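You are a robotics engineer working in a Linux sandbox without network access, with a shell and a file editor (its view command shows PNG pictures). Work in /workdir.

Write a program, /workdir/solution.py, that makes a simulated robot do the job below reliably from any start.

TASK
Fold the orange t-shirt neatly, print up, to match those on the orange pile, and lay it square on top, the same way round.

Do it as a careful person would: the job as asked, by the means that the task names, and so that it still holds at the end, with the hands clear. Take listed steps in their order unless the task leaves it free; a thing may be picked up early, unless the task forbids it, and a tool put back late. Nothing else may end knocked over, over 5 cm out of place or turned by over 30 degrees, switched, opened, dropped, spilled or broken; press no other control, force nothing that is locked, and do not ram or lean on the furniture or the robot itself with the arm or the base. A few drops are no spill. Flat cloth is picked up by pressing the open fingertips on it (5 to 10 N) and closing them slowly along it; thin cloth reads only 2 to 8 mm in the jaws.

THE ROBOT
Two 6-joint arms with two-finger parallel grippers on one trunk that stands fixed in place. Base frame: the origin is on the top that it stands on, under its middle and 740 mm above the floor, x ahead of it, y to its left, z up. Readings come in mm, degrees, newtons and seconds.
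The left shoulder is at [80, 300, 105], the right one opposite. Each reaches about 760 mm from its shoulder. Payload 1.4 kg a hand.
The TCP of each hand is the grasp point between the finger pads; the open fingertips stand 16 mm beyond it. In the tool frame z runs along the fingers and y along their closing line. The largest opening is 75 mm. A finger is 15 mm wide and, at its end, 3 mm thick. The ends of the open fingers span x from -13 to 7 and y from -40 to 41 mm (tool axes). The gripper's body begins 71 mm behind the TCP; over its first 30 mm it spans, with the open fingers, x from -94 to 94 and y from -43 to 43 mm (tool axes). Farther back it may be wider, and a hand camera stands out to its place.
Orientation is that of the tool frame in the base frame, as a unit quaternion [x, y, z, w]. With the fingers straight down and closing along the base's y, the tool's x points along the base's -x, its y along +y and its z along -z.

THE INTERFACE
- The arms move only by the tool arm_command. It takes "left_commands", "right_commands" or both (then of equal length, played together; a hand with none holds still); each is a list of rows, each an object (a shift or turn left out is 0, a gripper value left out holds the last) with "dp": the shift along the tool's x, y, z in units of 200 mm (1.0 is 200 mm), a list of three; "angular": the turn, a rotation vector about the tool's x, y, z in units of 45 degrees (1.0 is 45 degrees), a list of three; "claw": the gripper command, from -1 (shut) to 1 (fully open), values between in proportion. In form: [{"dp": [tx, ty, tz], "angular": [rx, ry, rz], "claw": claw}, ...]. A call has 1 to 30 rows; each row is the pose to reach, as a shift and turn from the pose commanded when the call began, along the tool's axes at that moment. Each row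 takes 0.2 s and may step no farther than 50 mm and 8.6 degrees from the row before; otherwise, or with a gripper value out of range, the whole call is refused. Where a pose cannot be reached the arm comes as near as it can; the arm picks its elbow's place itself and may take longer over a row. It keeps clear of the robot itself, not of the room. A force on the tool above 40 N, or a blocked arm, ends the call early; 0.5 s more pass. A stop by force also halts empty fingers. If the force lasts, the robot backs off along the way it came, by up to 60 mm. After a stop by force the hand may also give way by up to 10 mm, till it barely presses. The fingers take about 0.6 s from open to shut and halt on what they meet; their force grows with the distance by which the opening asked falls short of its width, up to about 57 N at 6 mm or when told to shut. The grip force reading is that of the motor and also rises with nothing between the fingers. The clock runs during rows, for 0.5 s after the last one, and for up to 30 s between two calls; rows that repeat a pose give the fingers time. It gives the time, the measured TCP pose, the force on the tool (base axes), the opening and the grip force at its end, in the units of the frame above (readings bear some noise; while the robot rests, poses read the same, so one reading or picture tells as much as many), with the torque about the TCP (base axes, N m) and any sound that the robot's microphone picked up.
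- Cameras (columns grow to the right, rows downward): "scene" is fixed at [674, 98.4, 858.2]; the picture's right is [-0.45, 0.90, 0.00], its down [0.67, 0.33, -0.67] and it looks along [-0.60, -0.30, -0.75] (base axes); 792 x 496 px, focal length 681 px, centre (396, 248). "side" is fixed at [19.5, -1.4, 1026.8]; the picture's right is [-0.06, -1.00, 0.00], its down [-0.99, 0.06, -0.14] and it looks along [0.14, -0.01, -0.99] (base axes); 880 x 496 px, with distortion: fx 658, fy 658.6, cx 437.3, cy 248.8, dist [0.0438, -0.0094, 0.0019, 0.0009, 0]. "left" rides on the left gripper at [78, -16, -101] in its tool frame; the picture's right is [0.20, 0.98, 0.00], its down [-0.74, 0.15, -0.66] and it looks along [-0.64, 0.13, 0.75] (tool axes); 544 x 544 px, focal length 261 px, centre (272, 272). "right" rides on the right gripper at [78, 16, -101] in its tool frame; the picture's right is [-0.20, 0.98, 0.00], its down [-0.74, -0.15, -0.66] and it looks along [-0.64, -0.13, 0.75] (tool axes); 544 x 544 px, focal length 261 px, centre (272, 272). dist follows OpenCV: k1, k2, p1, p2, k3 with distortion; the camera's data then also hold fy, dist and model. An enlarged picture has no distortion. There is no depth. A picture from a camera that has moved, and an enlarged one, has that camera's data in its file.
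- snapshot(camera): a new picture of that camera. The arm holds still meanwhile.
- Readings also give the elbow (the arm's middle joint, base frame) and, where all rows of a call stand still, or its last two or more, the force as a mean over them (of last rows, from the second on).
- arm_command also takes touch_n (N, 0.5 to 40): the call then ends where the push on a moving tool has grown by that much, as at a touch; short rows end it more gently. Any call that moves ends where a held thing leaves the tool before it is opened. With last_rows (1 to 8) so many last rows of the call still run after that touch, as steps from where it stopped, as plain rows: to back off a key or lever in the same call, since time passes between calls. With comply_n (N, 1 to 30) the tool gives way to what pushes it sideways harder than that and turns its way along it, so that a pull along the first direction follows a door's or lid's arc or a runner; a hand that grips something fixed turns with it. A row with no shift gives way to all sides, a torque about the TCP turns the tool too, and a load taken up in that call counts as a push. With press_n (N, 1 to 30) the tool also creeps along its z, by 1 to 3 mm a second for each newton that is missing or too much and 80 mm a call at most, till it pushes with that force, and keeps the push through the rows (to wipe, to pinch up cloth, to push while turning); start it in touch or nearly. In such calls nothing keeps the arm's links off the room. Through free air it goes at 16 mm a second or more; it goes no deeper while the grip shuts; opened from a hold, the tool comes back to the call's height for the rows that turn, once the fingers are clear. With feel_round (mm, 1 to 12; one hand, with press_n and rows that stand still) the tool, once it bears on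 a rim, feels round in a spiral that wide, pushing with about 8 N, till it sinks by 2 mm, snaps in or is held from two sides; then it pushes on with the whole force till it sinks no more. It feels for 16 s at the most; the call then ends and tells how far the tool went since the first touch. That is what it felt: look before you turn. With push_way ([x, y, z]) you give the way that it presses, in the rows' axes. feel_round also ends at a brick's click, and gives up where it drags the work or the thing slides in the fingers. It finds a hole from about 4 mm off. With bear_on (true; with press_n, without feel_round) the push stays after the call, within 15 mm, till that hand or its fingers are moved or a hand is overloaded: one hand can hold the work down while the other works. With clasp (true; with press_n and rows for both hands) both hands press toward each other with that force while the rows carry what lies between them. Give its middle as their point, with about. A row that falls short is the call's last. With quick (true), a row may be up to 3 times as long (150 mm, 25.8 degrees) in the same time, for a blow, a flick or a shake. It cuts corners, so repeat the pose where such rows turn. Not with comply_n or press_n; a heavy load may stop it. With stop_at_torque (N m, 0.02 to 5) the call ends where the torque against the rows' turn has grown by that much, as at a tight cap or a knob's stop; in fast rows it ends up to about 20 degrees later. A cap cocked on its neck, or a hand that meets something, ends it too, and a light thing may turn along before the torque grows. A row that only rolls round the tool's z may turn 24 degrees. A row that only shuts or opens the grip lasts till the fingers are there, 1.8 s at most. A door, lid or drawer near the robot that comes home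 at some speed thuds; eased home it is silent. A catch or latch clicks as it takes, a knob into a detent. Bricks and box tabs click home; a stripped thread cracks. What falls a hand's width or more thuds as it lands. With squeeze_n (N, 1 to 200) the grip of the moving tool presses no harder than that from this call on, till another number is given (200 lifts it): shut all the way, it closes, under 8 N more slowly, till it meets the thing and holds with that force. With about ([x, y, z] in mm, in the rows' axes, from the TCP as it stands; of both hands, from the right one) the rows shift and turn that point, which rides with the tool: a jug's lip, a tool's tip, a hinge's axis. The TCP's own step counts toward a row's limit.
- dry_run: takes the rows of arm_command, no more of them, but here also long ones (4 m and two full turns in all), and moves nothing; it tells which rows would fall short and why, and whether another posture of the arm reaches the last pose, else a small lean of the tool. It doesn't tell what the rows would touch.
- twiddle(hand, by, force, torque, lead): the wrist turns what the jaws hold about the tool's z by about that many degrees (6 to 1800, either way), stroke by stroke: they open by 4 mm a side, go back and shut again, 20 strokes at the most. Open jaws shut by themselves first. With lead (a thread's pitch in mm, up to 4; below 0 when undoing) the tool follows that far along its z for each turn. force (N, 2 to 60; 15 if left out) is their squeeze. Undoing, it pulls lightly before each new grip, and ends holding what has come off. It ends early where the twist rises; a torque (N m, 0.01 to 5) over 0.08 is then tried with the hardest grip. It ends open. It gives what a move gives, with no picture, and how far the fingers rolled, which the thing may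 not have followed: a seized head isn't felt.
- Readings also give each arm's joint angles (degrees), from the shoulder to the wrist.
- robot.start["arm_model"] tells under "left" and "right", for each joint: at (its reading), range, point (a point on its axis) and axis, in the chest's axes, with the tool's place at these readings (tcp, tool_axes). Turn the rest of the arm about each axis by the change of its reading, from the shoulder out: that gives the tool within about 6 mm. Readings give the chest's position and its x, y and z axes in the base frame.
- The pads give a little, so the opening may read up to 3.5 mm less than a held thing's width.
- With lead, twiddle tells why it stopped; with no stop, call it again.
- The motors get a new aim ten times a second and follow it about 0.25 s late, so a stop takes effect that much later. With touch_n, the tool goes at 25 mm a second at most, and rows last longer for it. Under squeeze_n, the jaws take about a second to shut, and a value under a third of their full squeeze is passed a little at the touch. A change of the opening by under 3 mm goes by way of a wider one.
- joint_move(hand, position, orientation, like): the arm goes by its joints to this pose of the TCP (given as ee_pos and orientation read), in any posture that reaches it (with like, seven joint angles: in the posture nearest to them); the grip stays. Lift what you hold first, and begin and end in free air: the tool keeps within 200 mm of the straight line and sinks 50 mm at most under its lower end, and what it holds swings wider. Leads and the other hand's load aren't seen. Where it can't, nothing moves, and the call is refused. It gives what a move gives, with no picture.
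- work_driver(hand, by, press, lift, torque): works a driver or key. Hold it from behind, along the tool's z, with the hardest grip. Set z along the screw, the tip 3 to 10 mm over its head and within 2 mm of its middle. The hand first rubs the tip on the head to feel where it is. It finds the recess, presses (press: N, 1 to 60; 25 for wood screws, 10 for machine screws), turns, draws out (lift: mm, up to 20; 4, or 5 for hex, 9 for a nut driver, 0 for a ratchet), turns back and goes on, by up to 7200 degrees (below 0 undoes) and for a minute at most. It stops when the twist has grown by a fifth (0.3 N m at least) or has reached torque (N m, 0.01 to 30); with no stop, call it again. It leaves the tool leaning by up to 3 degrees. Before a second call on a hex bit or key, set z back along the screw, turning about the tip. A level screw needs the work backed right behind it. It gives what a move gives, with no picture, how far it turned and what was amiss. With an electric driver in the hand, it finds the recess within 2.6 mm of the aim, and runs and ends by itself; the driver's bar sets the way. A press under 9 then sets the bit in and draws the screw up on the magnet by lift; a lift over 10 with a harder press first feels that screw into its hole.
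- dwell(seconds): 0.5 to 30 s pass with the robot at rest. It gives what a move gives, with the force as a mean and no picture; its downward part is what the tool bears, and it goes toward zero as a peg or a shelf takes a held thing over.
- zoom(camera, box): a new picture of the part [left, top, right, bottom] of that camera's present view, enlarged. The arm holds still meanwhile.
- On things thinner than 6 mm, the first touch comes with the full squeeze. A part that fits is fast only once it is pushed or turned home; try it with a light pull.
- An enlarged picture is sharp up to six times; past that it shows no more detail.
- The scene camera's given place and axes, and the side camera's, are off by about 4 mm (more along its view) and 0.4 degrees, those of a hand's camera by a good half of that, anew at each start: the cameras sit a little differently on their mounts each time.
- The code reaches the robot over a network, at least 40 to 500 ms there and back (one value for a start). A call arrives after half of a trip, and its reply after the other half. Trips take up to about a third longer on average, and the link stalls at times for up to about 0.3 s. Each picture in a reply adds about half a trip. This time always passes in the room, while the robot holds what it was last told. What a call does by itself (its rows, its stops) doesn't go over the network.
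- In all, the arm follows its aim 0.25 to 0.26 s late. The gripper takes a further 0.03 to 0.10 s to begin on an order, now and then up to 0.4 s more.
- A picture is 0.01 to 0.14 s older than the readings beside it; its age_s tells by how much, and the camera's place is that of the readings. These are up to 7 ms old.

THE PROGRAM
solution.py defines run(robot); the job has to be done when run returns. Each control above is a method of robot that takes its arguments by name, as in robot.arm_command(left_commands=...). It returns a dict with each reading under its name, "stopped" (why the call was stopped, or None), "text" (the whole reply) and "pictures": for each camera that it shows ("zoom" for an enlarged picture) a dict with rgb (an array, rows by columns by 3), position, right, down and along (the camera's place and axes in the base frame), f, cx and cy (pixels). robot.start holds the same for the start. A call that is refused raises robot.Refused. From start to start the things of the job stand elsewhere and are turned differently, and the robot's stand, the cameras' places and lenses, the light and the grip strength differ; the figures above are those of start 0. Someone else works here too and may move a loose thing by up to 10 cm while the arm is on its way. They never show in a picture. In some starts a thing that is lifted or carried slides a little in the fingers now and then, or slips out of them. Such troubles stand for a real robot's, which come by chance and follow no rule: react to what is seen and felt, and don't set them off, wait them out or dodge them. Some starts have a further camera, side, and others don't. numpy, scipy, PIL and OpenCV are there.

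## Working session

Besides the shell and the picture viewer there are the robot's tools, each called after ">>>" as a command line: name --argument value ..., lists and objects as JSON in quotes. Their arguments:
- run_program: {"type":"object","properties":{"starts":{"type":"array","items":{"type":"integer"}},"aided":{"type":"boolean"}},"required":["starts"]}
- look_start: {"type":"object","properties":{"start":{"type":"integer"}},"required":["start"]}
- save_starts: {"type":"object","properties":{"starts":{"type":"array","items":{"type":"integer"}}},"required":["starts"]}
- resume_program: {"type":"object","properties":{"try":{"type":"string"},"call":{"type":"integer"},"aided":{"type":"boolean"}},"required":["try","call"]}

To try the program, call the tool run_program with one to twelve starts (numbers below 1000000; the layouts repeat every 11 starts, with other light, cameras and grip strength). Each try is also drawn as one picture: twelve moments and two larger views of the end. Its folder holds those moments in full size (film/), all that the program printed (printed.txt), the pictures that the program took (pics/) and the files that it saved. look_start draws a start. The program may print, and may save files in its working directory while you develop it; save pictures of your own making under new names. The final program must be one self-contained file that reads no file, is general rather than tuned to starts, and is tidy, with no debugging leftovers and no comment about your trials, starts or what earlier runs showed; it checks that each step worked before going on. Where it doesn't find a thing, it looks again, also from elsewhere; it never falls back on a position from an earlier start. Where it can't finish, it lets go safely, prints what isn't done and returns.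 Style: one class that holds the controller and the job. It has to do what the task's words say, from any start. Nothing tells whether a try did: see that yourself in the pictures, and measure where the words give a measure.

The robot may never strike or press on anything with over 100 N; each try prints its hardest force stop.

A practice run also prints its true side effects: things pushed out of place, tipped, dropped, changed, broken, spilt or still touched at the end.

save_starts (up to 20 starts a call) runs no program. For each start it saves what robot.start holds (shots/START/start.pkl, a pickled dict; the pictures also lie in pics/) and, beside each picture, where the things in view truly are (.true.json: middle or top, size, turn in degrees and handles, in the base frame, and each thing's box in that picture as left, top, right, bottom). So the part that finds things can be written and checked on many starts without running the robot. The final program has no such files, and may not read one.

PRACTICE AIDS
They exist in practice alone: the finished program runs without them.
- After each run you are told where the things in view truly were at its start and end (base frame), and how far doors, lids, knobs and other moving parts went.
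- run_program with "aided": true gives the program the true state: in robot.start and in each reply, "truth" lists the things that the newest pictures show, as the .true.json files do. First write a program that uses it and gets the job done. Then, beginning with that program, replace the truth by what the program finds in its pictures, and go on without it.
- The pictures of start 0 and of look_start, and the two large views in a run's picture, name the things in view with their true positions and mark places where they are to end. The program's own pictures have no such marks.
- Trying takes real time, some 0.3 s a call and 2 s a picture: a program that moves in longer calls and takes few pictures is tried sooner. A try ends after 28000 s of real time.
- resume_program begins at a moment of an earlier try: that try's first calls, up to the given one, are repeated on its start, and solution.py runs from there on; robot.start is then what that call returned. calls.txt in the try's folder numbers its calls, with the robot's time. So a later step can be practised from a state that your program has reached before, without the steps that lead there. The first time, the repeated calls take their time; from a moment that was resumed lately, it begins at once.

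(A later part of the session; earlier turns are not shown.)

```bash
cd /workdir && wc -l src/*.py && cat src/a_head.py src/b_motion.py
```

```text
  132 src/a_head.py
  303 src/b_motion.py
  274 src/c_vision.py
  614 src/d_job.py
  110 src/z_dev.py
   15 src/z_push.py
 1448 total
"""Fold the orange t-shirt like those on its pile and lay it square on top.

Lengths are in mm and angles in degrees, in the robot's base frame.
"""
from contextlib import suppress
from itertools import product

import cv2
import numpy as np
from scipy import ndimage, optimize
from scipy.spatial.distance import cdist
from scipy.spatial.transform import Rotation, Slerp

HANDS = ('left', 'right')
SIDE = {'left': 1, 'right': -1}
OTHER = {'left': 'right', 'right': 'left'}
BASE = {hand: np.array([60., 300 * SIDE[hand], 105]) for hand in HANDS}
UP = np.array([0., 0, 1])
UPPER_ARM, FOREARM, WRIST, ELBOW_BEND = 264.1, 252.2, 74.2, 13.75
JOINT_LOW = np.array([-145, -84, 44, -85, -85, -115])
JOINT_HIGH = np.array([145, 114, 171, 85, 85, 115])
JAW = 45

# The top view: a map of the table with x upward and y to the left.
CELL = 2.
MAP_X, MAP_Y = np.meshgrid(np.arange(680, -200, -CELL), np.arange(860, -860, -CELL), indexing='ij')

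# Half the shirt's pattern, as (across from its middle, down from the top of the collar).
COLLAR, SHOULDER, SLEEVE_TIP, CUFF, ARMPIT, HEM = map(np.array, (
    (52., 0), (148., 45), (260., 135), (199., 218), (166., 196), (166., 474)))
PATTERN = np.array([(0, 13), (30, 10), COLLAR, (60, 12), SHOULDER, (206, 85),
                    SLEEVE_TIP, CUFF, ARMPIT, HEM, (0, HEM[1])])
FOLDED_WIDTH, FOLDED_LENGTH = 215., 244.
STRIP_WIDTH = 210.  # With its sides folded under; it spreads a little when it is folded in half.
TWO_LAYERS, FOUR_LAYERS = 2.65, 3.4  # The least that the jaws read on them.
SIDEWAYS = [(560, 430, 0), (560, 365, 0), (385, 190, 0), (200, 32, 0)]  # The hands' way in laying it on its side.
ARC = [(185, 270), (185, 248), (185, 222), (150, 194), (112, 160), (72, 118), (35, 72), (0, 24)]  # Onto the pile.
FLASK = np.array([-73., 5])  # The blue of the print on a shirt of the pile, as (towards the collar, left).
PILE_TOP, PACKET_TOP = 41., 72.


def wrap(angle, period=360):
    return (angle + period / 2) % period - period / 2


def unit(vector):
    return vector / max(np.linalg.norm(vector), 1e-9)


def heading(vector):
    return np.degrees(np.arctan2(vector[..., 1], vector[..., 0]))


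def towards(angle):
    return np.stack([np.cos(np.radians(angle)), np.sin(np.radians(angle))], -1)


def resample(line, step):
    """Points at even steps along a polyline."""
    along = np.r_[0, np.cumsum(np.linalg.norm(np.diff(line, axis=0), axis=1))]
    at = np.arange(0, along[-1], step)
    return np.stack([np.interp(at, along, line[:, k]) for k in range(line.shape[1])], 1)


def tool_axes(yaw, lean):
    """Tool frames: fingers down, back of the hand to `yaw`, then tipped towards the vector `lean`."""
    yaw, lean = np.radians(yaw), np.radians(lean)
    tip = Rotation.from_rotvec(np.c_[lean[:, 1], -lean[:, 0], 0 * yaw])
    return (tip * Rotation.from_rotvec(yaw[:, None] * UP)).as_matrix() @ np.diag([-1., 1, -1])


def solve_arm(hand, at, axes):
    """For tool poses: whether the joints allow each, and balls (x, y, z, radius) that cover the arm."""
    def dot(a, b):
        return (a * b).sum(-1)

    def on_tool(*point):
        return at + axes @ np.array(point, float)

    wrist = on_tool(-44, 0, -166)
    swing = heading(wrist - BASE[hand])
    out = np.c_[towards(swing), 0 * swing]
    across = np.cross(UP, out)
    fingers = axes[:, :, 2]
    pitch = np.arctan2(dot(fingers, out), -fingers[:, 2])
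    front = out * np.cos(pitch)[:, None] + UP * np.sin(pitch)[:, None]
    knuckle = wrist + WRIST * np.cross(front, across)
    shoulder = BASE[hand] + 20 * out
    far, high = dot(knuckle - shoulder, out), (knuckle - shoulder)[:, 2]
    cosine = (far ** 2 + high ** 2 - UPPER_ARM ** 2 - FOREARM ** 2) / (2 * UPPER_ARM * FOREARM)
    bend = np.arccos(np.clip(cosine, -1, 1))
    lift = np.arctan2(far, high) - np.arctan2(FOREARM * np.sin(bend), UPPER_ARM + FOREARM * np.cos(bend))
    roll = np.arctan2(dot(np.cross(-front, axes[:, :, 0]), fingers), dot(-front, axes[:, :, 0]))
    joints = np.c_[swing, np.degrees(lift), np.degrees(bend) + ELBOW_BEND,
                   wrap(180 - np.degrees(pitch + lift + bend) - ELBOW_BEND),
                   np.degrees(np.arcsin(np.clip(dot(fingers, across), -1, 1))), np.degrees(roll)]
    allowed = ((joints > JOINT_LOW) & (joints < JOINT_HIGH)).all(1)
    elbow = shoulder + UPPER_ARM * (out * np.sin(lift)[:, None] + UP * np.cos(lift)[:, None])
    parts = [(shoulder, elbow, 5, 42), (elbow, knuckle, 6, 42), (wrist, wrist + 75 * front, 2, 35),
             (wrist, on_tool(-44, 0, -105), 2, 36),
             (on_tool(-75, -28, -80), on_tool(-75, 28, -80), 2, 22),
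             (on_tool(-10, -28, -65), on_tool(-10, 28, -65), 2, 22),
             (on_tool(25, 0, -110), on_tool(80, -16 * SIDE[hand], -101), 2, 20),
             (on_tool(-12, 0, -25), on_tool(-3, 0, 5), 2, 18)]
    balls = [np.c_[a + (b - a) * k, np.full(len(at), radius)]
             for a, b, count, radius in parts for k in np.linspace(0, 1, count)]
    return allowed, np.stack(balls, 1)


def arm_gaps(left, right):
    """The gap between the arms for each pairing of their postures, given as balls."""
    gaps = cdist(left[..., :3].reshape(-1, 3), right[..., :3].reshape(-1, 3))
    gaps -= left[..., 3].reshape(-1, 1)
    gaps -= right[..., 3].ravel()
    return gaps.reshape(left.shape[:2] + right.shape[:2]).min((1, 3))


class ShirtFolder:
    """The arms' controller, the cameras' reading and the job."""

    def __init__(self, robot):
        self.robot = robot
        self.state = robot.start
        self.cameras = [name for name in ('side', 'scene') if name in robot.start['pictures']]
        self.sent, self.aim = {}, {hand: np.full(7, 75.) for hand in HANDS}
        self.adopt_readings()
        self.wall = self.edge = self.limit = np.inf
        self.hem_side = self.pile_side = -1
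        self.rest_joints = {}
        self.home = self.pile = None
        self.top, self.offset, self.unsure = PILE_TOP, np.zeros(3), False  # The pile's height; its top print's pose on it.

    # ------------------------------------------------------------------ moving

    def pose(self, hand):
        return (np.array(self.state[hand + '_ee_pos'], float),
                Rotation.from_quat(self.state[hand + '_orientation']).as_matrix())

    def free(self, hand, at, axes):
        """Which tool poses are in reach and clear of the wall, the table, the camera pole and the arm itself."""
        allowed, balls = solve_arm(hand, at, axes)
        x, y, z, radius = np.moveaxis(balls, -1, 0)
        foot = np.sqrt((x - BASE[hand][0]) ** 2 + (y - BASE[hand][1]) ** 2 + np.maximum(z - 150, 0) ** 2) - radius
        camera = np.linalg.norm(balls[:, :5, :3] - balls[:, -3:-2, :3], axis=2) - radius[:, :5] - radius[:, -3:-2]
        return (allowed & ((x + radius).max(1) < self.wall - 14) & ((np.hypot(x, y) - radius).min(1) > 32)
                & (foot[:, -8:].min(1) > 64) & (camera.min(1) > 20)
                & ((z - radius)[:, :-2].min(1) > np.minimum(at[:, 2] - 10, 12)))

    def postures(self, hand, aims):
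        """Tool frames for aims (x, y, z, yaw, lean x, lean y), each tipped no more than it must be."""
        tips = np.r_[np.arange(0, 130, 1.5), np.arange(-1.5, -40, -1.5)]
        every = np.repeat(aims, len(tips), 0)
        lean = every[:, 4:6] + np.tile(tips, len(aims))[:, None] * towards(heading(every[:, :3] - BASE[hand]))
        axes = tool_axes(every[:, 3], lean)
        good = self.free(hand, every[:, :3], axes).reshape(len(aims), -1)
        if not good.any(1).all():
            raise RuntimeError(f'the {hand} hand cannot reach {np.round(aims[np.argmin(good.any(1))])}')
        least = np.argmin(np.where(good, np.abs(tips), np.inf), 1)
        return axes.reshape(len(aims), -1, 3, 3)[np.arange(len(aims)), least]

    def plan(self, legs, step=48, turn=8.3):
        """Poses, row by row, for straight legs. A leg gives each hand its new at, yaw, lean or jaw."""
        hands = [hand for hand in HANDS if any(hand in leg for leg in legs)]
        aim = {hand: self.aim[hand] for hand in hands}
        path = {hand: [(*self.sent[hand], 0)] for hand in hands}
        knots = np.linspace(0, 1, 13)
        for leg in legs:
            lines, cost = {}, np.zeros(len(knots) - 1)
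            for hand in hands:
                goal, end = leg.get(hand, {}), aim[hand].copy()
                end[:3] = goal.get('at', end[:3] + goal.get('by', 0))
                end[3] = goal.get('yaw', end[3])
                end[4:6] = goal.get('lean', end[4:6])
                end[6] = goal.get('jaw', end[6])
                aims = aim[hand] + knots[:, None] * (end - aim[hand])
                frames = Rotation.from_matrix([path[hand][-1][1], *self.postures(hand, aims[1:])])
                cost = np.maximum(cost, np.degrees((frames[:-1].inv() * frames[1:]).magnitude()) / turn)
                cost = np.maximum(cost, np.linalg.norm(aims[1, :3] - aims[0, :3]) / leg.get('step', step))
                lines[hand] = aim[hand], end, Slerp(knots, frames)
                aim[hand] = end
            spent = np.r_[0, np.cumsum(cost + 1e-6)]
            count = max(int(np.ceil(spent[-1] - 1e-3)), leg.get('rows', 1))
            for share in np.interp(np.arange(1, count + 1) / count * spent[-1], spent, knots):
                for hand, (begin, end, frames) in lines.items():
                    now = begin + share * (end - begin)
                    path[hand].append((now[:3], frames(share).as_matrix(), now[6] if leg.get('slowly') else end[6]))
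        return {hand: rows[1:] for hand, rows in path.items()}, aim

    def commands(self, path):
        """Poses as rows relative to the poses last commanded."""
        rows = {}
        for hand, poses in path.items():
            at, axes = self.sent[hand]
            rows[hand + '_commands'] = [
                {'dp': (axes.T @ (to - at) / 200).tolist(),
                 'angular': (np.degrees(Rotation.from_matrix(axes.T @ frame).as_rotvec()) / 45).tolist(),
                 'claw': float(jaw / 37.5 - 1)} for to, frame, jaw in poses]
        return rows

    def move(self, *legs, quick=False):
        """Play the legs; raises RuntimeError where the arms did not get to the end."""
        path, aim = self.plan(legs, 140, 25) if quick else self.plan(legs)
        for first in range(0, len(next(iter(path.values()))), 30):
            part = {hand: poses[first:first + 30] for hand, poses in path.items()}
            self.state = self.robot.arm_command(**self.commands(part), **({'quick': True} if quick else {}))
            self.sent.update({hand: poses[-1][:2] for hand, poses in part.items()})
            lag = max(np.linalg.norm(self.lag(hand)) for hand in part)
            if self.state['stopped'] or 'out of reach' in self.state['text'] or lag > 60:
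                self.adopt_readings(part)
                raise RuntimeError(f"a move ended early ({self.state['stopped'] or 'it fell short'})")
        self.aim.update(aim)

    def lag(self, hand):
        """How far the soft arm has stayed behind its command."""
        return self.sent[hand][0] - self.pose(hand)[0]

    def adopt_readings(self, hands=HANDS):
        """Take the measured poses for the commanded ones, as after a stop."""
        for hand in hands:
            at, axes = self.sent[hand] = self.pose(hand)
            lean = np.degrees(np.arccos(np.clip(-axes[2, 2], -1, 1))) * unit(axes[:2, 2])
            back = tool_axes(np.zeros(1), lean[None])[0].T @ axes[:, 0]
            outward = self.outward(hand, at)
            yaw = outward + wrap(-heading(back) - outward)
            self.aim[hand] = np.r_[at, yaw, lean, self.aim[hand][6]]

    def passable(self, *legs):
        """Whether the arms could play these legs without meeting each other."""
        try:
            path, _ = self.plan(legs)
        except RuntimeError:
            return False
        rows = len(next(iter(path.values())))
        some = np.unique(np.linspace(0, rows - 1, 30).round().astype(int))
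        path = {hand: [poses[k] for k in some] for hand, poses in path.items()}
        poses = ([self.sent[hand]] + path.get(hand, [self.sent[hand]] * len(some)) for hand in HANDS)
        gaps = np.diag(arm_gaps(*(solve_arm(hand, *(np.array([pose[k] for pose in rows]) for k in (0, 1)))[1]
                                  for hand, rows in zip(HANDS, poses))))
        return (gaps.min() > min(gaps[0], gaps[-1], 45) - 12
                and 'short' not in self.robot.dry_run(**self.commands(path))['text'])

    @staticmethod
    def outward(hand, at):
        return heading(np.asarray(at[:2]) - BASE[hand][:2])

    @staticmethod
    def ahead(at):
        """The place, or one before it from where a hand gets round its own foot."""
        return np.maximum(at, [240, -np.inf, 0])

    def resting(self, hand):
        """A place from where the arm hides little of the table."""
        at = [320, 345 * SIDE[hand], 360]
        return {'at': at, 'yaw': self.outward(hand, at), 'lean': 0, 'jaw': JAW}

    def swing(self, hand, goal):
        """Take one hand round its own foot to a goal, at the greater of the two heights."""
        here, there = self.aim[hand], np.r_[goal['at'], goal['yaw'], np.zeros(2) + goal['lean']]
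        half = (here[:6] + there) / 2
        out = half[:2] - BASE[hand][:2]
        via = np.r_[BASE[hand][:2] + max(np.linalg.norm(out), 270) * unit(out), max(here[2], there[2])]
        self.move({hand: {'at': via, 'yaw': self.rolled(hand, via, half[3]), 'lean': half[4:]}}, {hand: goal})

    def travel(self, *legs):
        """Play the legs with the hands together or in turn, whichever keeps them apart; false where neither does."""
        in_turn = [[{hand: leg[hand]} for leg in legs] for hand in legs[0]]
        for way in (legs, sum(in_turn, []), sum(in_turn[::-1], [])):
            if self.passable(*way):
                self.move(*way)
                return True
        return False

    def release(self, hands=HANDS, rest=True, jaw=JAW):
        """Open the fingers, draw them up out of the cloth and go to rest."""
        self.move({**{hand: {'by': UP, 'jaw': jaw} for hand in hands}, 'rows': 3}, {hand: {'by': 55 * UP} for hand in hands})
        legs = [{hand: {'at': self.ahead(self.aim[hand][:3] + 50 * UP)} for hand in hands}]
        if rest:
            legs += [{hand: {'at': [max(self.aim[hand][0], 270), max(SIDE[hand] * self.aim[hand][1], 130) * SIDE[hand], 280],
                             'lean': 0} for hand in hands},
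                     {hand: self.resting(hand) for hand in hands}]
        if not self.travel(*legs):
            self.recover()

    def recover(self):
        """Set down what is held, open both hands and bring them to rest by their joints."""
        def attempt(*legs):
            with suppress(RuntimeError, self.robot.Refused):
                self.move(*legs)

        holding = [hand for hand in HANDS if self.holds(hand) and self.aim[hand][2] > 150]
        if holding:
            attempt(*({hand: {'at': [320, 120 * SIDE[hand], z], 'yaw': -35 * SIDE[hand], 'lean': 0} for hand in holding}
                      for z in (max(self.aim[hand][2] for hand in holding), 130)))
        waiting = sorted(HANDS, key=lambda hand: -SIDE[hand] * self.aim[hand][1])
        for back in (0, 50, 100):
            for hand in waiting:
                self.aim[hand][6] = JAW
                self.state = self.robot.arm_command(**self.commands({hand: [(*self.sent[hand], JAW)] * 3}))
                aside = back * np.r_[unit(np.array(self.resting(hand)['at'][:2]) - self.aim[hand][:2]), 0]
                attempt({hand: {'by': aside + max(200 - self.aim[hand][2], 0) * UP}})
            waiting = [hand for hand in waiting if not self.swing_home(hand)]
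        if waiting:
            raise RuntimeError('an arm is stuck')

    def swing_home(self, hand):
        """Bring a hand to rest by its joints; false where it did not get there."""
        rest = self.resting(hand)
        aim = np.r_[rest['at'], rest['yaw'], 0, 0, JAW]
        axes = self.postures(hand, aim[None])[0]
        try:
            self.state = self.robot.joint_move(hand=hand, position=rest['at'], like=self.rest_joints[hand],
                                               orientation=Rotation.from_matrix(axes).as_quat().tolist())
        except self.robot.Refused:
            return False
        self.aim[hand], self.sent[hand] = aim, (aim[:3], axes)
        if np.linalg.norm(self.lag(hand)) > 30:
            self.adopt_readings([hand])
            return False
        return True

    # ---------------------------------------------------------------- pinching

    def pinch_poses(self, hand, spot, inward, height=0, play=25, jaw=JAW):
        """Ways to set both fingertips at `spot`, closing across the direction `inward`, as (cost, goal)."""
        back, skew, tip = (grid.ravel() for grid in np.meshgrid(
            [180, 0], play * np.arange(-2.4, 2.5, .4), np.arange(-25, 36, 5.), indexing='ij'))
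        outward = self.outward(hand, spot)
        yaw = outward + wrap(inward + back + skew - outward)
        lean = tip[:, None] * towards(yaw)
        axes = tool_axes(yaw, lean)
        at = np.r_[spot, height] - 16 * axes[:, :, 2] * [1, 1, 0]
        good = self.free(hand, at + 5 * UP, axes) & self.free(hand, at + 85 * UP, axes) & (np.abs(yaw - outward) < 110)
        cost = (skew / play) ** 2 + (tip / 25) ** 2 + ((yaw - outward) / 110) ** 2
        return [(cost[k], {'at': at[k] + 70 * UP, 'yaw': yaw[k], 'lean': lean[k], 'jaw': jaw}) for k in np.flatnonzero(good)]

    def best_pair(self, ways, drops=(0,)):
        """From the hands' (cost, goal) lists, the cheapest goals that keep the arms apart: (cost, goals)."""
        ways = {hand: sorted(options, key=lambda way: way[0])[:150] for hand, options in ways.items()}
        if not all(ways.values()):
            return np.inf, None

        def balls(hand, drop):
            if hand not in ways:
                return solve_arm(hand, *(part[None] for part in self.sent[hand]))[1]
            at, yaw, lean = (np.array([goal[key] for _, goal in ways[hand]]) for key in ('at', 'yaw', 'lean'))
            return solve_arm(hand, at - drop * UP, tool_axes(yaw, lean))[1]

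        gaps = np.min([arm_gaps(balls('left', drop), balls('right', drop)) for drop in drops], 0)
        costs = np.add.outer(*([cost for cost, _ in ways.get(hand, [(0, None)])] for hand in HANDS))
        costs = costs + np.exp((48 - gaps) / 12)
        best = np.unravel_index(np.argmin(costs), costs.shape)
        return costs[best], {hand: ways[hand][k][1] for hand, k in zip(HANDS, best) if hand in ways}

    def keep_apart(self, stops):
        """Legs through stops of {hand: (place of the pinch, yaw)}, with the hands turned and tipped to stay apart."""
        change = np.array(list(product((-10, 0, 10), *[(-21, -12, -5, 0, 5, 12, 21)] * 2)))
        last, legs = {hand: np.r_[0, self.aim[hand][4:6]] for hand in HANDS}, []
        for stop in stops:
            ways = {}
            for hand, (tip, yaw) in stop.items():
                new = last[hand] + change
                axes = tool_axes(yaw + new[:, 0], new[:, 1:])
                at = tip - 12 * axes[:, :, 2]
                cost = (change ** 2).sum(1) / 900 + (new ** 2) @ [1 / 400, 1 / 3600, 1 / 3600]
                ways[hand] = [(cost[k], {'at': at[k], 'yaw': yaw + new[k, 0], 'lean': new[k, 1:]})
                              for k in np.flatnonzero(self.free(hand, at, axes))]
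            goals = self.best_pair(ways)[1]
            if not goals:
                raise RuntimeError('the arms cannot pass each other')
            last = {hand: np.r_[goal['yaw'] - stop[hand][1], goal['lean']] for hand, goal in goals.items()}
            legs.append(goals)
        return legs

    def hover(self, goals):
        """Bring open hands to their goals from above; false where there is no way."""
        above = {hand: {**goal, 'at': self.ahead(goal['at'] + 40 * UP)} for hand, goal in goals.items()}
        return self.travel(above, goals)

    def pinch(self, goals, height=0):
        """From their goals, press the open fingertips on the cloth, close them slowly along it and lift a little."""
        spots, depths = {}, {}
        for hand, goal in goals.items():
            spots[hand] = np.r_[goal['at'][:2], height + 20]
            depths[hand] = (np.sum((spots[hand] - BASE[hand])[:2] ** 2) + 230 ** 2) / 1e4

        def pressed(rise, **goal):
            return {hand: {'at': at + (rise - depths[hand]) * UP, **goal} for hand, at in spots.items()}

        lifting = ({**pressed(0, jaw=0), 'rows': 3}, {hand: {'at': at + 5 * UP} for hand, at in spots.items()},
                   {**{hand: {'at': at + 45 * UP} for hand, at in spots.items()}, 'step': 30})
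        try:
            self.move({hand: {'at': at + 8 * UP} for hand, at in spots.items()}, {**pressed(2), 'step': 15}, pressed(1.6),
                      {**pressed(.6, jaw=0), 'rows': 5, 'slowly': True}, *lifting)
        except RuntimeError:
            if 'held thing' not in (self.state['stopped'] or ''):
                raise
            self.move(*lifting)

    def holds(self, hand):
        return self.aim[hand][6] < 10 and self.state[hand + '_grip_width'] > .8

    def pinch_any(self, *choices, height=0, least=0, view=None, **options):
        """Pinch by the best of some choices of {hand: (spot, inward)}; gives {hand: its error of aim}, or None.

        With a view of the shirt, each hand corrects its aim by its own camera.
        A hand whose jaws read under `least` has missed the lower layers and pinches again.
        """
        found = []
        for grips in choices:
            cost, goals = self.best_pair({hand: self.pinch_poses(hand, *grip, height, **options)
                                          for hand, grip in grips.items()}, (-15, 65))
            found.append((cost, cost - sum(SIDE[hand] * spot[1] for hand, (spot, _) in grips.items()) / 100, goals, grips))
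        for cost, _, goals, grips in sorted(found, key=lambda way: way[1]):
            if cost < 30 and self.hover(goals):
                errors = {hand: self.aim_error(hand, view, spot) if view else np.zeros(2) for hand, (spot, _) in grips.items()}
                goals = {hand: {**goal, 'at': goal['at'] - np.r_[errors[hand], 0]} for hand, goal in goals.items()}
                self.pinch(goals, height)
                for wider in (10, 20, 30):
                    thin = {hand: goal for hand, goal in goals.items() if self.state[hand + '_grip_width'] < least}
                    if thin:
                        self.move({hand: {'by': -35 * UP} for hand in thin},
                                  {**{hand: {'jaw': JAW + wider} for hand in thin}, 'rows': 3},
                                  {hand: {'at': goal['at']} for hand, goal in thin.items()})
                        self.pinch(thin, height)
                if all(map(self.holds, goals)):
                    return errors
                self.release(list(goals))
                break
        return None

    def rolled(self, hand, at, yaw, most=103):
        """The yaw nearest to the one asked that the wrist allows here."""
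        outward = self.outward(hand, at)
        return np.clip(yaw, outward - most, outward + most)
```

```bash
cd /workdir && cat src/c_vision.py
```

```text
    # ----------------------------------------------------------------- looking

    @staticmethod
    def project(picture, points):
        """Column, row and depth of base-frame points in a picture."""
        ray = points - np.asarray(picture['position'])
        depth = ray @ np.asarray(picture['along'])
        x, y = (ray @ np.asarray(picture[axis]) / np.maximum(depth, 1) for axis in ('right', 'down'))
        if picture.get('dist') is not None:
            k1, k2, p1, p2, k3 = picture['dist']
            r = np.minimum(x * x + y * y, 3)
            gain = 1 + k1 * r + k2 * r ** 2 + k3 * r ** 3
            x, y = (x * gain + 2 * p1 * x * y + p2 * (r + 2 * x * x),
                    y * gain + p1 * (r + 2 * y * y) + 2 * p2 * x * y)
        return picture['cx'] + picture['f'] * x, picture['cy'] + picture.get('fy', picture['f']) * y, depth

    @staticmethod
    def orange(rgb):
        shade = np.log(cv2.GaussianBlur(rgb.astype('f4'), (0, 0), .7) + 4)
        return (shade[..., 0] - shade[..., 1] > .33) & (shade[..., 1] - shade[..., 2] > .3)

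    def top_view(self, picture, height):
        """A picture laid on the map at a height: what is orange, what is in sight, and its colours."""
        rgb = np.ascontiguousarray(picture['rgb'])
        arms = [solve_arm(hand, *(part[None] for part in self.pose(hand)))[1][0] for hand in HANDS]
        posts = [np.c_[np.linspace([x, y, 0], [x, y, top], 40), np.full(40, radius)]
                 for x, y, top, radius in ((0, 0, 950, 18), (60, 300, 105, 36), (60, -300, 105, 36))]
        balls = np.vstack(arms + posts)
        hidden = np.zeros(rgb.shape[:2], 'u1')
        for column, row, depth, radius in zip(*self.project(picture, balls[:, :3]), balls[:, 3]):
            if depth > 60 and max(abs(column), abs(row)) < 5000:
                cv2.circle(hidden, (int(column), int(row)), int((radius + 14) * picture['f'] / depth), 1, -1)
        cloth = self.orange(rgb)
        column, row, depth = self.project(picture, np.dstack([MAP_X, MAP_Y, np.full_like(MAP_X, height)]))

        def onto_map(image):
            return cv2.remap(image, column.astype('f4') - .5, row.astype('f4') - .5, cv2.INTER_LINEAR)

        seen = (onto_map(((hidden == 0) | ndimage.binary_fill_holes(cloth)).astype('f4')) > .9) & (depth > 0)
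        return (onto_map(cloth.astype('f4')) > .5) & seen, seen, onto_map(rgb)

    def snapshot(self, camera):
        return self.robot.snapshot(camera=camera)['pictures'][camera]

    def look(self, height=5):
        """The shirt as the fixed cameras see it: its mask, outline, print, and where the table is in sight."""
        cloth, seen = np.zeros((2,) + MAP_X.shape, bool)
        rgb = np.zeros(MAP_X.shape + (3,), 'u1')
        for camera in self.cameras:
            orange, visible, colours = self.top_view(self.snapshot(camera), height)
            new = visible & ~seen
            cloth[new], rgb[new] = orange[new], colours[new]
            seen |= visible
        cloth &= np.abs(MAP_Y) < 360
        labels, count = ndimage.label(ndimage.binary_fill_holes(ndimage.binary_closing(cloth, iterations=2)))
        if not count:
            raise RuntimeError('the shirt is not in sight')
        mask = labels == 1 + np.argmax(np.bincount(labels.ravel())[1:])
        border = max(cv2.findContours(mask.astype('u1'), cv2.RETR_EXTERNAL, cv2.CHAIN_APPROX_NONE)[0], key=len)[:, 0]
        border = np.c_[MAP_X[border[:, 1], 0], MAP_Y[0, border[:, 0]]]
        outline = resample(ndimage.gaussian_filter1d(border, 1.2, axis=0, mode='wrap'), 4)
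        printed = ndimage.binary_erosion(mask, iterations=4) & ~cloth & seen & (rgb[..., 2] > 1.8 * np.median(rgb[cloth][:, 2]))
        return {'mask': mask, 'seen': seen, 'rgb': rgb, 'outline': outline, 'print': printed,
                'points': np.c_[MAP_X[mask], MAP_Y[mask]], 'height': height,
                'outside': CELL * (ndimage.distance_transform_edt(~mask) - ndimage.distance_transform_edt(mask))}

    def aim_error(self, hand, view, spot):
        """How far a hand lies from where it reads, by where its camera sees the shirt's outline near a spot."""
        picture = self.snapshot(hand)
        cloth, _, rgb = self.top_view(picture, view['height'])
        near = cloth & (np.hypot(MAP_X - spot[0], MAP_Y - spot[1]) < 90)
        if not near.any():
            return np.zeros(2)
        table = ndimage.binary_opening(~cloth & (rgb.min(2) > .45 * np.median(rgb[near][:, 0])), iterations=3)
        rim = near & ndimage.binary_dilation(table, iterations=2) & (np.abs(view['outside']) < 32)
        if rim.sum() < 25:
            return np.zeros(2)
        rim = np.c_[MAP_X[rim], MAP_Y[rim]]
        ray = picture['position'] - np.r_[spot, view['height']]
        bulge = view['height'] * (np.linalg.norm(ray) / ray[2] - 1) - CELL  # A round edge seen aslant seems wider.
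        return optimize.least_squares(lambda shift: np.r_[self.sample(view['outside'], rim + shift) - bulge, shift, shift],
                                      [1., 1], loss='soft_l1', f_scale=4, diff_step=.05).x

    def survey_table(self):
        """Find how far the table goes, and whether a wall or a drop ends it."""
        found = []
        for camera in self.cameras:
            orange, seen, rgb = self.top_view(self.snapshot(camera), 0)
            shade = np.ma.array(np.log(rgb.mean(2) + 4), mask=orange | ~seen | (np.abs(MAP_Y) > 300))
            change = np.abs(shade[:-4] - shade[2:-2]) + np.abs(shade[4:] - shade[2:-2])
            strength = np.ma.median(change, 1).filled(0) * (change.count(1) > 40) * (MAP_X[2:-2, 0] > 380)
            row = np.argmax(strength) + 2
            if strength.max() > .09 and row > 6:
                beyond, before = np.ma.median(shade[max(row - 20, 0):row - 3]), np.ma.median(shade[row + 30:row + 50])
                found.append((MAP_X[row, 0], bool(beyond - before < -.5)))
        self.edge, drop = found[0] if found else (540., False)
        self.wall = np.inf if drop else self.edge
        self.limit = self.edge - (12 if drop else 56)

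    @staticmethod
    def sample(image, points, order=1):
        """Values of a map at table points."""
        cells = [(MAP_X[0, 0] - points[..., 0]) / CELL, (MAP_Y[0, 0] - points[..., 1]) / CELL]
        return ndimage.map_coordinates(image.astype('f4'), cells, order=order, mode='nearest')

    @staticmethod
    def match(outline, shape, usable):
        """Where a piece of the pattern fits the outline best: the error, and a function that places its points."""
        chain = resample(shape, 4)
        centre = chain.mean(0)
        best = (np.inf,)
        for direction in (1, -1):
            index = (np.arange(len(outline))[:, None] + direction * np.arange(len(chain))) % len(outline)
            pieces = outline[index] @ [1, 1j]
            middle = pieces.mean(1, keepdims=True)
            flip = np.array([1, 1j * direction])
            model = (chain - centre) @ flip
            turn = np.exp(1j * np.angle((pieces - middle) @ model.conj()))[:, None]
            error = np.sqrt(np.mean(np.abs(pieces - middle - turn * model) ** 2, 1))
            error += 1e3 * (1 - usable[index].mean(1))
            k = np.argmin(error)
            if error[k] < best[0]:
                best = error[k], middle[k, 0], turn[k, 0], flip
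        error, middle, turn, flip = best

        def place(point):
            z = middle + turn * ((point - centre) @ flip)
            return np.array([z.real, z.imag])

        return error, place

    @staticmethod
    def bends(outline, span=6):
        """How sharply the outline turns at each point; corners are positive, notches negative."""
        ahead, behind = np.roll(outline, -span, 0) - outline, outline - np.roll(outline, span, 0)
        return wrap(heading(ahead) - heading(behind))

    def corner_near(self, view, spot, within=30):
        """The sharpest corner of the outline near a spot, or the spot itself."""
        outline = view['outline']
        distance = np.linalg.norm(outline - spot, axis=1)
        score = np.where(distance < within, self.bends(outline) - distance / 2, -np.inf)
        return outline[np.argmax(score)] if score.max() > 25 else spot

    def grip_at(self, view, tip, depth=18):
        """A grip on a tip of the cloth: (spot, direction into the cloth), kept on the table and off the wall."""
        points = view['points']
        distance = np.linalg.norm(points - tip, axis=1)
        inward = unit(points[distance < distance.min() + 45].mean(0) - tip)
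        spot = tip + depth * inward
        spot[0] = min(spot[0], self.limit)
        return spot, heading(inward)

    def find_sleeve(self, view):
        """A sleeve that lies free on the far side: its tip and where that puts the other shoulder, or None."""
        outline, best = view['outline'], (7.5, None)
        for opening, underarm, splay in product((1, .8, .62), (1, .4), (60, 90, 120)):
            cuff = SLEEVE_TIP + opening * (CUFF - SLEEVE_TIP)
            armpit = cuff + underarm * (ARMPIT - CUFF)
            shape = np.array([(SHOULDER + PATTERN[5]) / 2, PATTERN[5], SLEEVE_TIP, cuff, armpit,
                              armpit + 55 * towards(splay)])
            error, place = self.match(outline, shape, outline[:, 0] > 190)
            error += (1 - opening) * 2 + (1 - underarm) * 2 + abs(splay - 90) / 50
            if error < best[0]:
                best = error, (self.corner_near(view, place(SLEEVE_TIP)), place(SHOULDER * [-1, 1]))
        return best[1]

    def find_corner(self, view, ends):
        """A free corner from which a straight edge, as long as a hem, runs to one of the held ends: (corner, hand)."""
        outline, found = view['outline'], []
        bends = self.bends(outline, 8)
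        peaks = (bends > 55) & (bends == ndimage.maximum_filter1d(bends, 15, mode='wrap'))
        for k, (hand, end), way in product(np.flatnonzero(peaks), ends.items(), (1, -1)):
            corner = self.corner_near(view, outline[k], 15)
            edge = outline[(k + way * np.arange(4, 42)) % len(outline)] - corner
            along = unit(end - corner)
            stray = np.abs(edge @ [-along[1], along[0]]).mean()
            length = np.linalg.norm(end - corner)
            if corner[0] > end[0] + 90 and 170 < length < 350 and edge[-1] @ along > 130 and stray < 22:
                found.append((stray - length / 10, corner, hand))
        return min(found, key=lambda one: one[0])[1:] if found else None

    def find_hem(self, view):
        """Both hem corners, where the hem lies free at its full length."""
        best = (np.inf,)
        for half in (HEM[0], HEM[0] - 12):
            shape = np.array([[half, 360], [half, HEM[1]], [-half, HEM[1]], [-half, 360]])
            error, place = self.match(view['outline'], shape, view['outline'][:, 0] > 190)
            if error < best[0]:
                best = error, place(shape[1]), place(shape[2])
        return [self.corner_near(view, corner) for corner in best[1:]] if best[0] < 13 else None

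    @staticmethod
    def blue(rgb):
        red, green, blue = np.moveaxis(rgb.astype(float), -1, 0)
        return (blue > 1.15 * red) & (blue > 1.08 * green)

    def find_flask(self, view):
        """The middle of the blue in the print, or None where the print does not show."""
        found = view['print'] & self.blue(view['rgb'])
        return np.array([MAP_X[found].mean(), MAP_Y[found].mean()]) if found.sum() > 100 else None

    def read_print(self, picture, near, top):
        """The printed flask nearest to a place: the middle of its blue, the heading of its neck, and the cloth around.

        The heading is None where the neck is hidden, and all is None where no print shows.
        """
        cloth, _, rgb = self.top_view(picture, top)
        labels, _ = ndimage.label(self.blue(rgb))
        found = []
        for label in 1 + np.flatnonzero(np.bincount(labels.ravel())[1:] > 300 / CELL ** 2):
            flask = np.array([MAP_X[labels == label].mean(), MAP_Y[labels == label].mean()])
            distance = np.hypot(MAP_X - flask[0], MAP_Y - flask[1])
            if cloth[distance < 65].mean() > .3 and np.linalg.norm(flask - near) < 260:
                found.append((flask, distance))
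        if not found:
            return None, None, None
        flask, distance = min(found, key=lambda one: np.linalg.norm(one[0] - near))
        around = cloth & (distance < 80)

        def part_at(mask, where):
            labels, _ = ndimage.label(mask)
            return labels == 1 + np.argmax(np.bincount(labels[where], minlength=2)[1:])

        ink = part_at(~cloth & (distance < 75) & (rgb[..., 2] > 1.8 * np.median(rgb[around][:, 2])), distance < 12)
        neck = ink & (distance > 50)
        neck = np.c_[MAP_X[neck], MAP_Y[neck]] - flask
        collar = None
        if len(neck) > 40:
            alike = np.abs(wrap(heading(neck)[:, None] - heading(neck))) < 20
            collar = heading(neck[alike[np.argmax(alike.sum(1))]].mean(0))
        redness = np.log(rgb[..., 0] + 4.) - np.log(rgb[..., 1] + 4.)
        cloth &= redness > .68 * np.median(redness[around])
        cloth = part_at(ndimage.binary_opening(ndimage.binary_fill_holes(
            ndimage.binary_closing(cloth, iterations=3)), iterations=2), around)
        return flask, collar, np.c_[MAP_X[cloth], MAP_Y[cloth]]

    def on_table(self, lie, points):
        """Pattern points on the table, for a shirt with its collar at lie[:2] and its hem towards lie[2]."""
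        points = np.asarray(points, float)
        return lie[:2] + points[..., :1] * self.hem_side * towards(lie[2] - 90) + points[..., 1:] * towards(lie[2])

    def in_pattern(self, lie, points):
        """Table points as (across, down) of a shirt that lies so."""
        return (points - lie[:2]) @ (self.on_table(lie, np.eye(2)) - lie[:2]).T

    def fit_pattern(self, view, down, whole):
        """Fit the pattern, whole or without its near side, to a shirt with its hem roughly towards `down`.

        Gives the lie, how much the shirt is shorter than the pattern, and the misfit of the body and of the sleeves.
        """
        rim = resample(np.vstack([PATTERN[::-1] * [-1, 1], PATTERN[1:]]), 6)
        rim = rim[whole | (rim[:, 0] > -75)]
        distance = view['outside']
        clear = ndimage.binary_erosion(view['seen'], iterations=4) & (MAP_X < self.edge - 8)
        sleeve = (np.abs(rim[:, 0]) > 150) & (rim[:, 1] < 235)
        lie = np.array([0., 0, down])
        across, along = self.in_pattern(lie, view['points']).T
        side = np.percentile(across[along > along.max() - 180], 98)
        fit = np.r_[self.on_table(lie, [side - HEM[0], along.max() - HEM[1] + 10]), down, 10]

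        def laid(fit):
            return self.on_table(fit, rim - np.outer(rim[:, 1] > 260, [0, fit[3]]))

        for scale in (30, 12, 5):
            used = self.sample(clear, laid(fit), 0) > 0
            if used.sum() < 60:
                return fit[:3], 0, np.inf, np.inf
            fit = optimize.least_squares(
                lambda fit: np.r_[self.sample(distance, laid(fit)[used]) * np.where(sleeve[used], .4, 1), fit[3] / 8],
                fit, loss='cauchy', f_scale=scale, x_scale=[1, 1, .2, 1]).x
        error = np.abs(self.sample(distance, laid(fit)))
        return fit[:3], fit[3], np.percentile(error[used & ~sleeve], 95), np.percentile(np.r_[0, error[used & sleeve]], 90)
```

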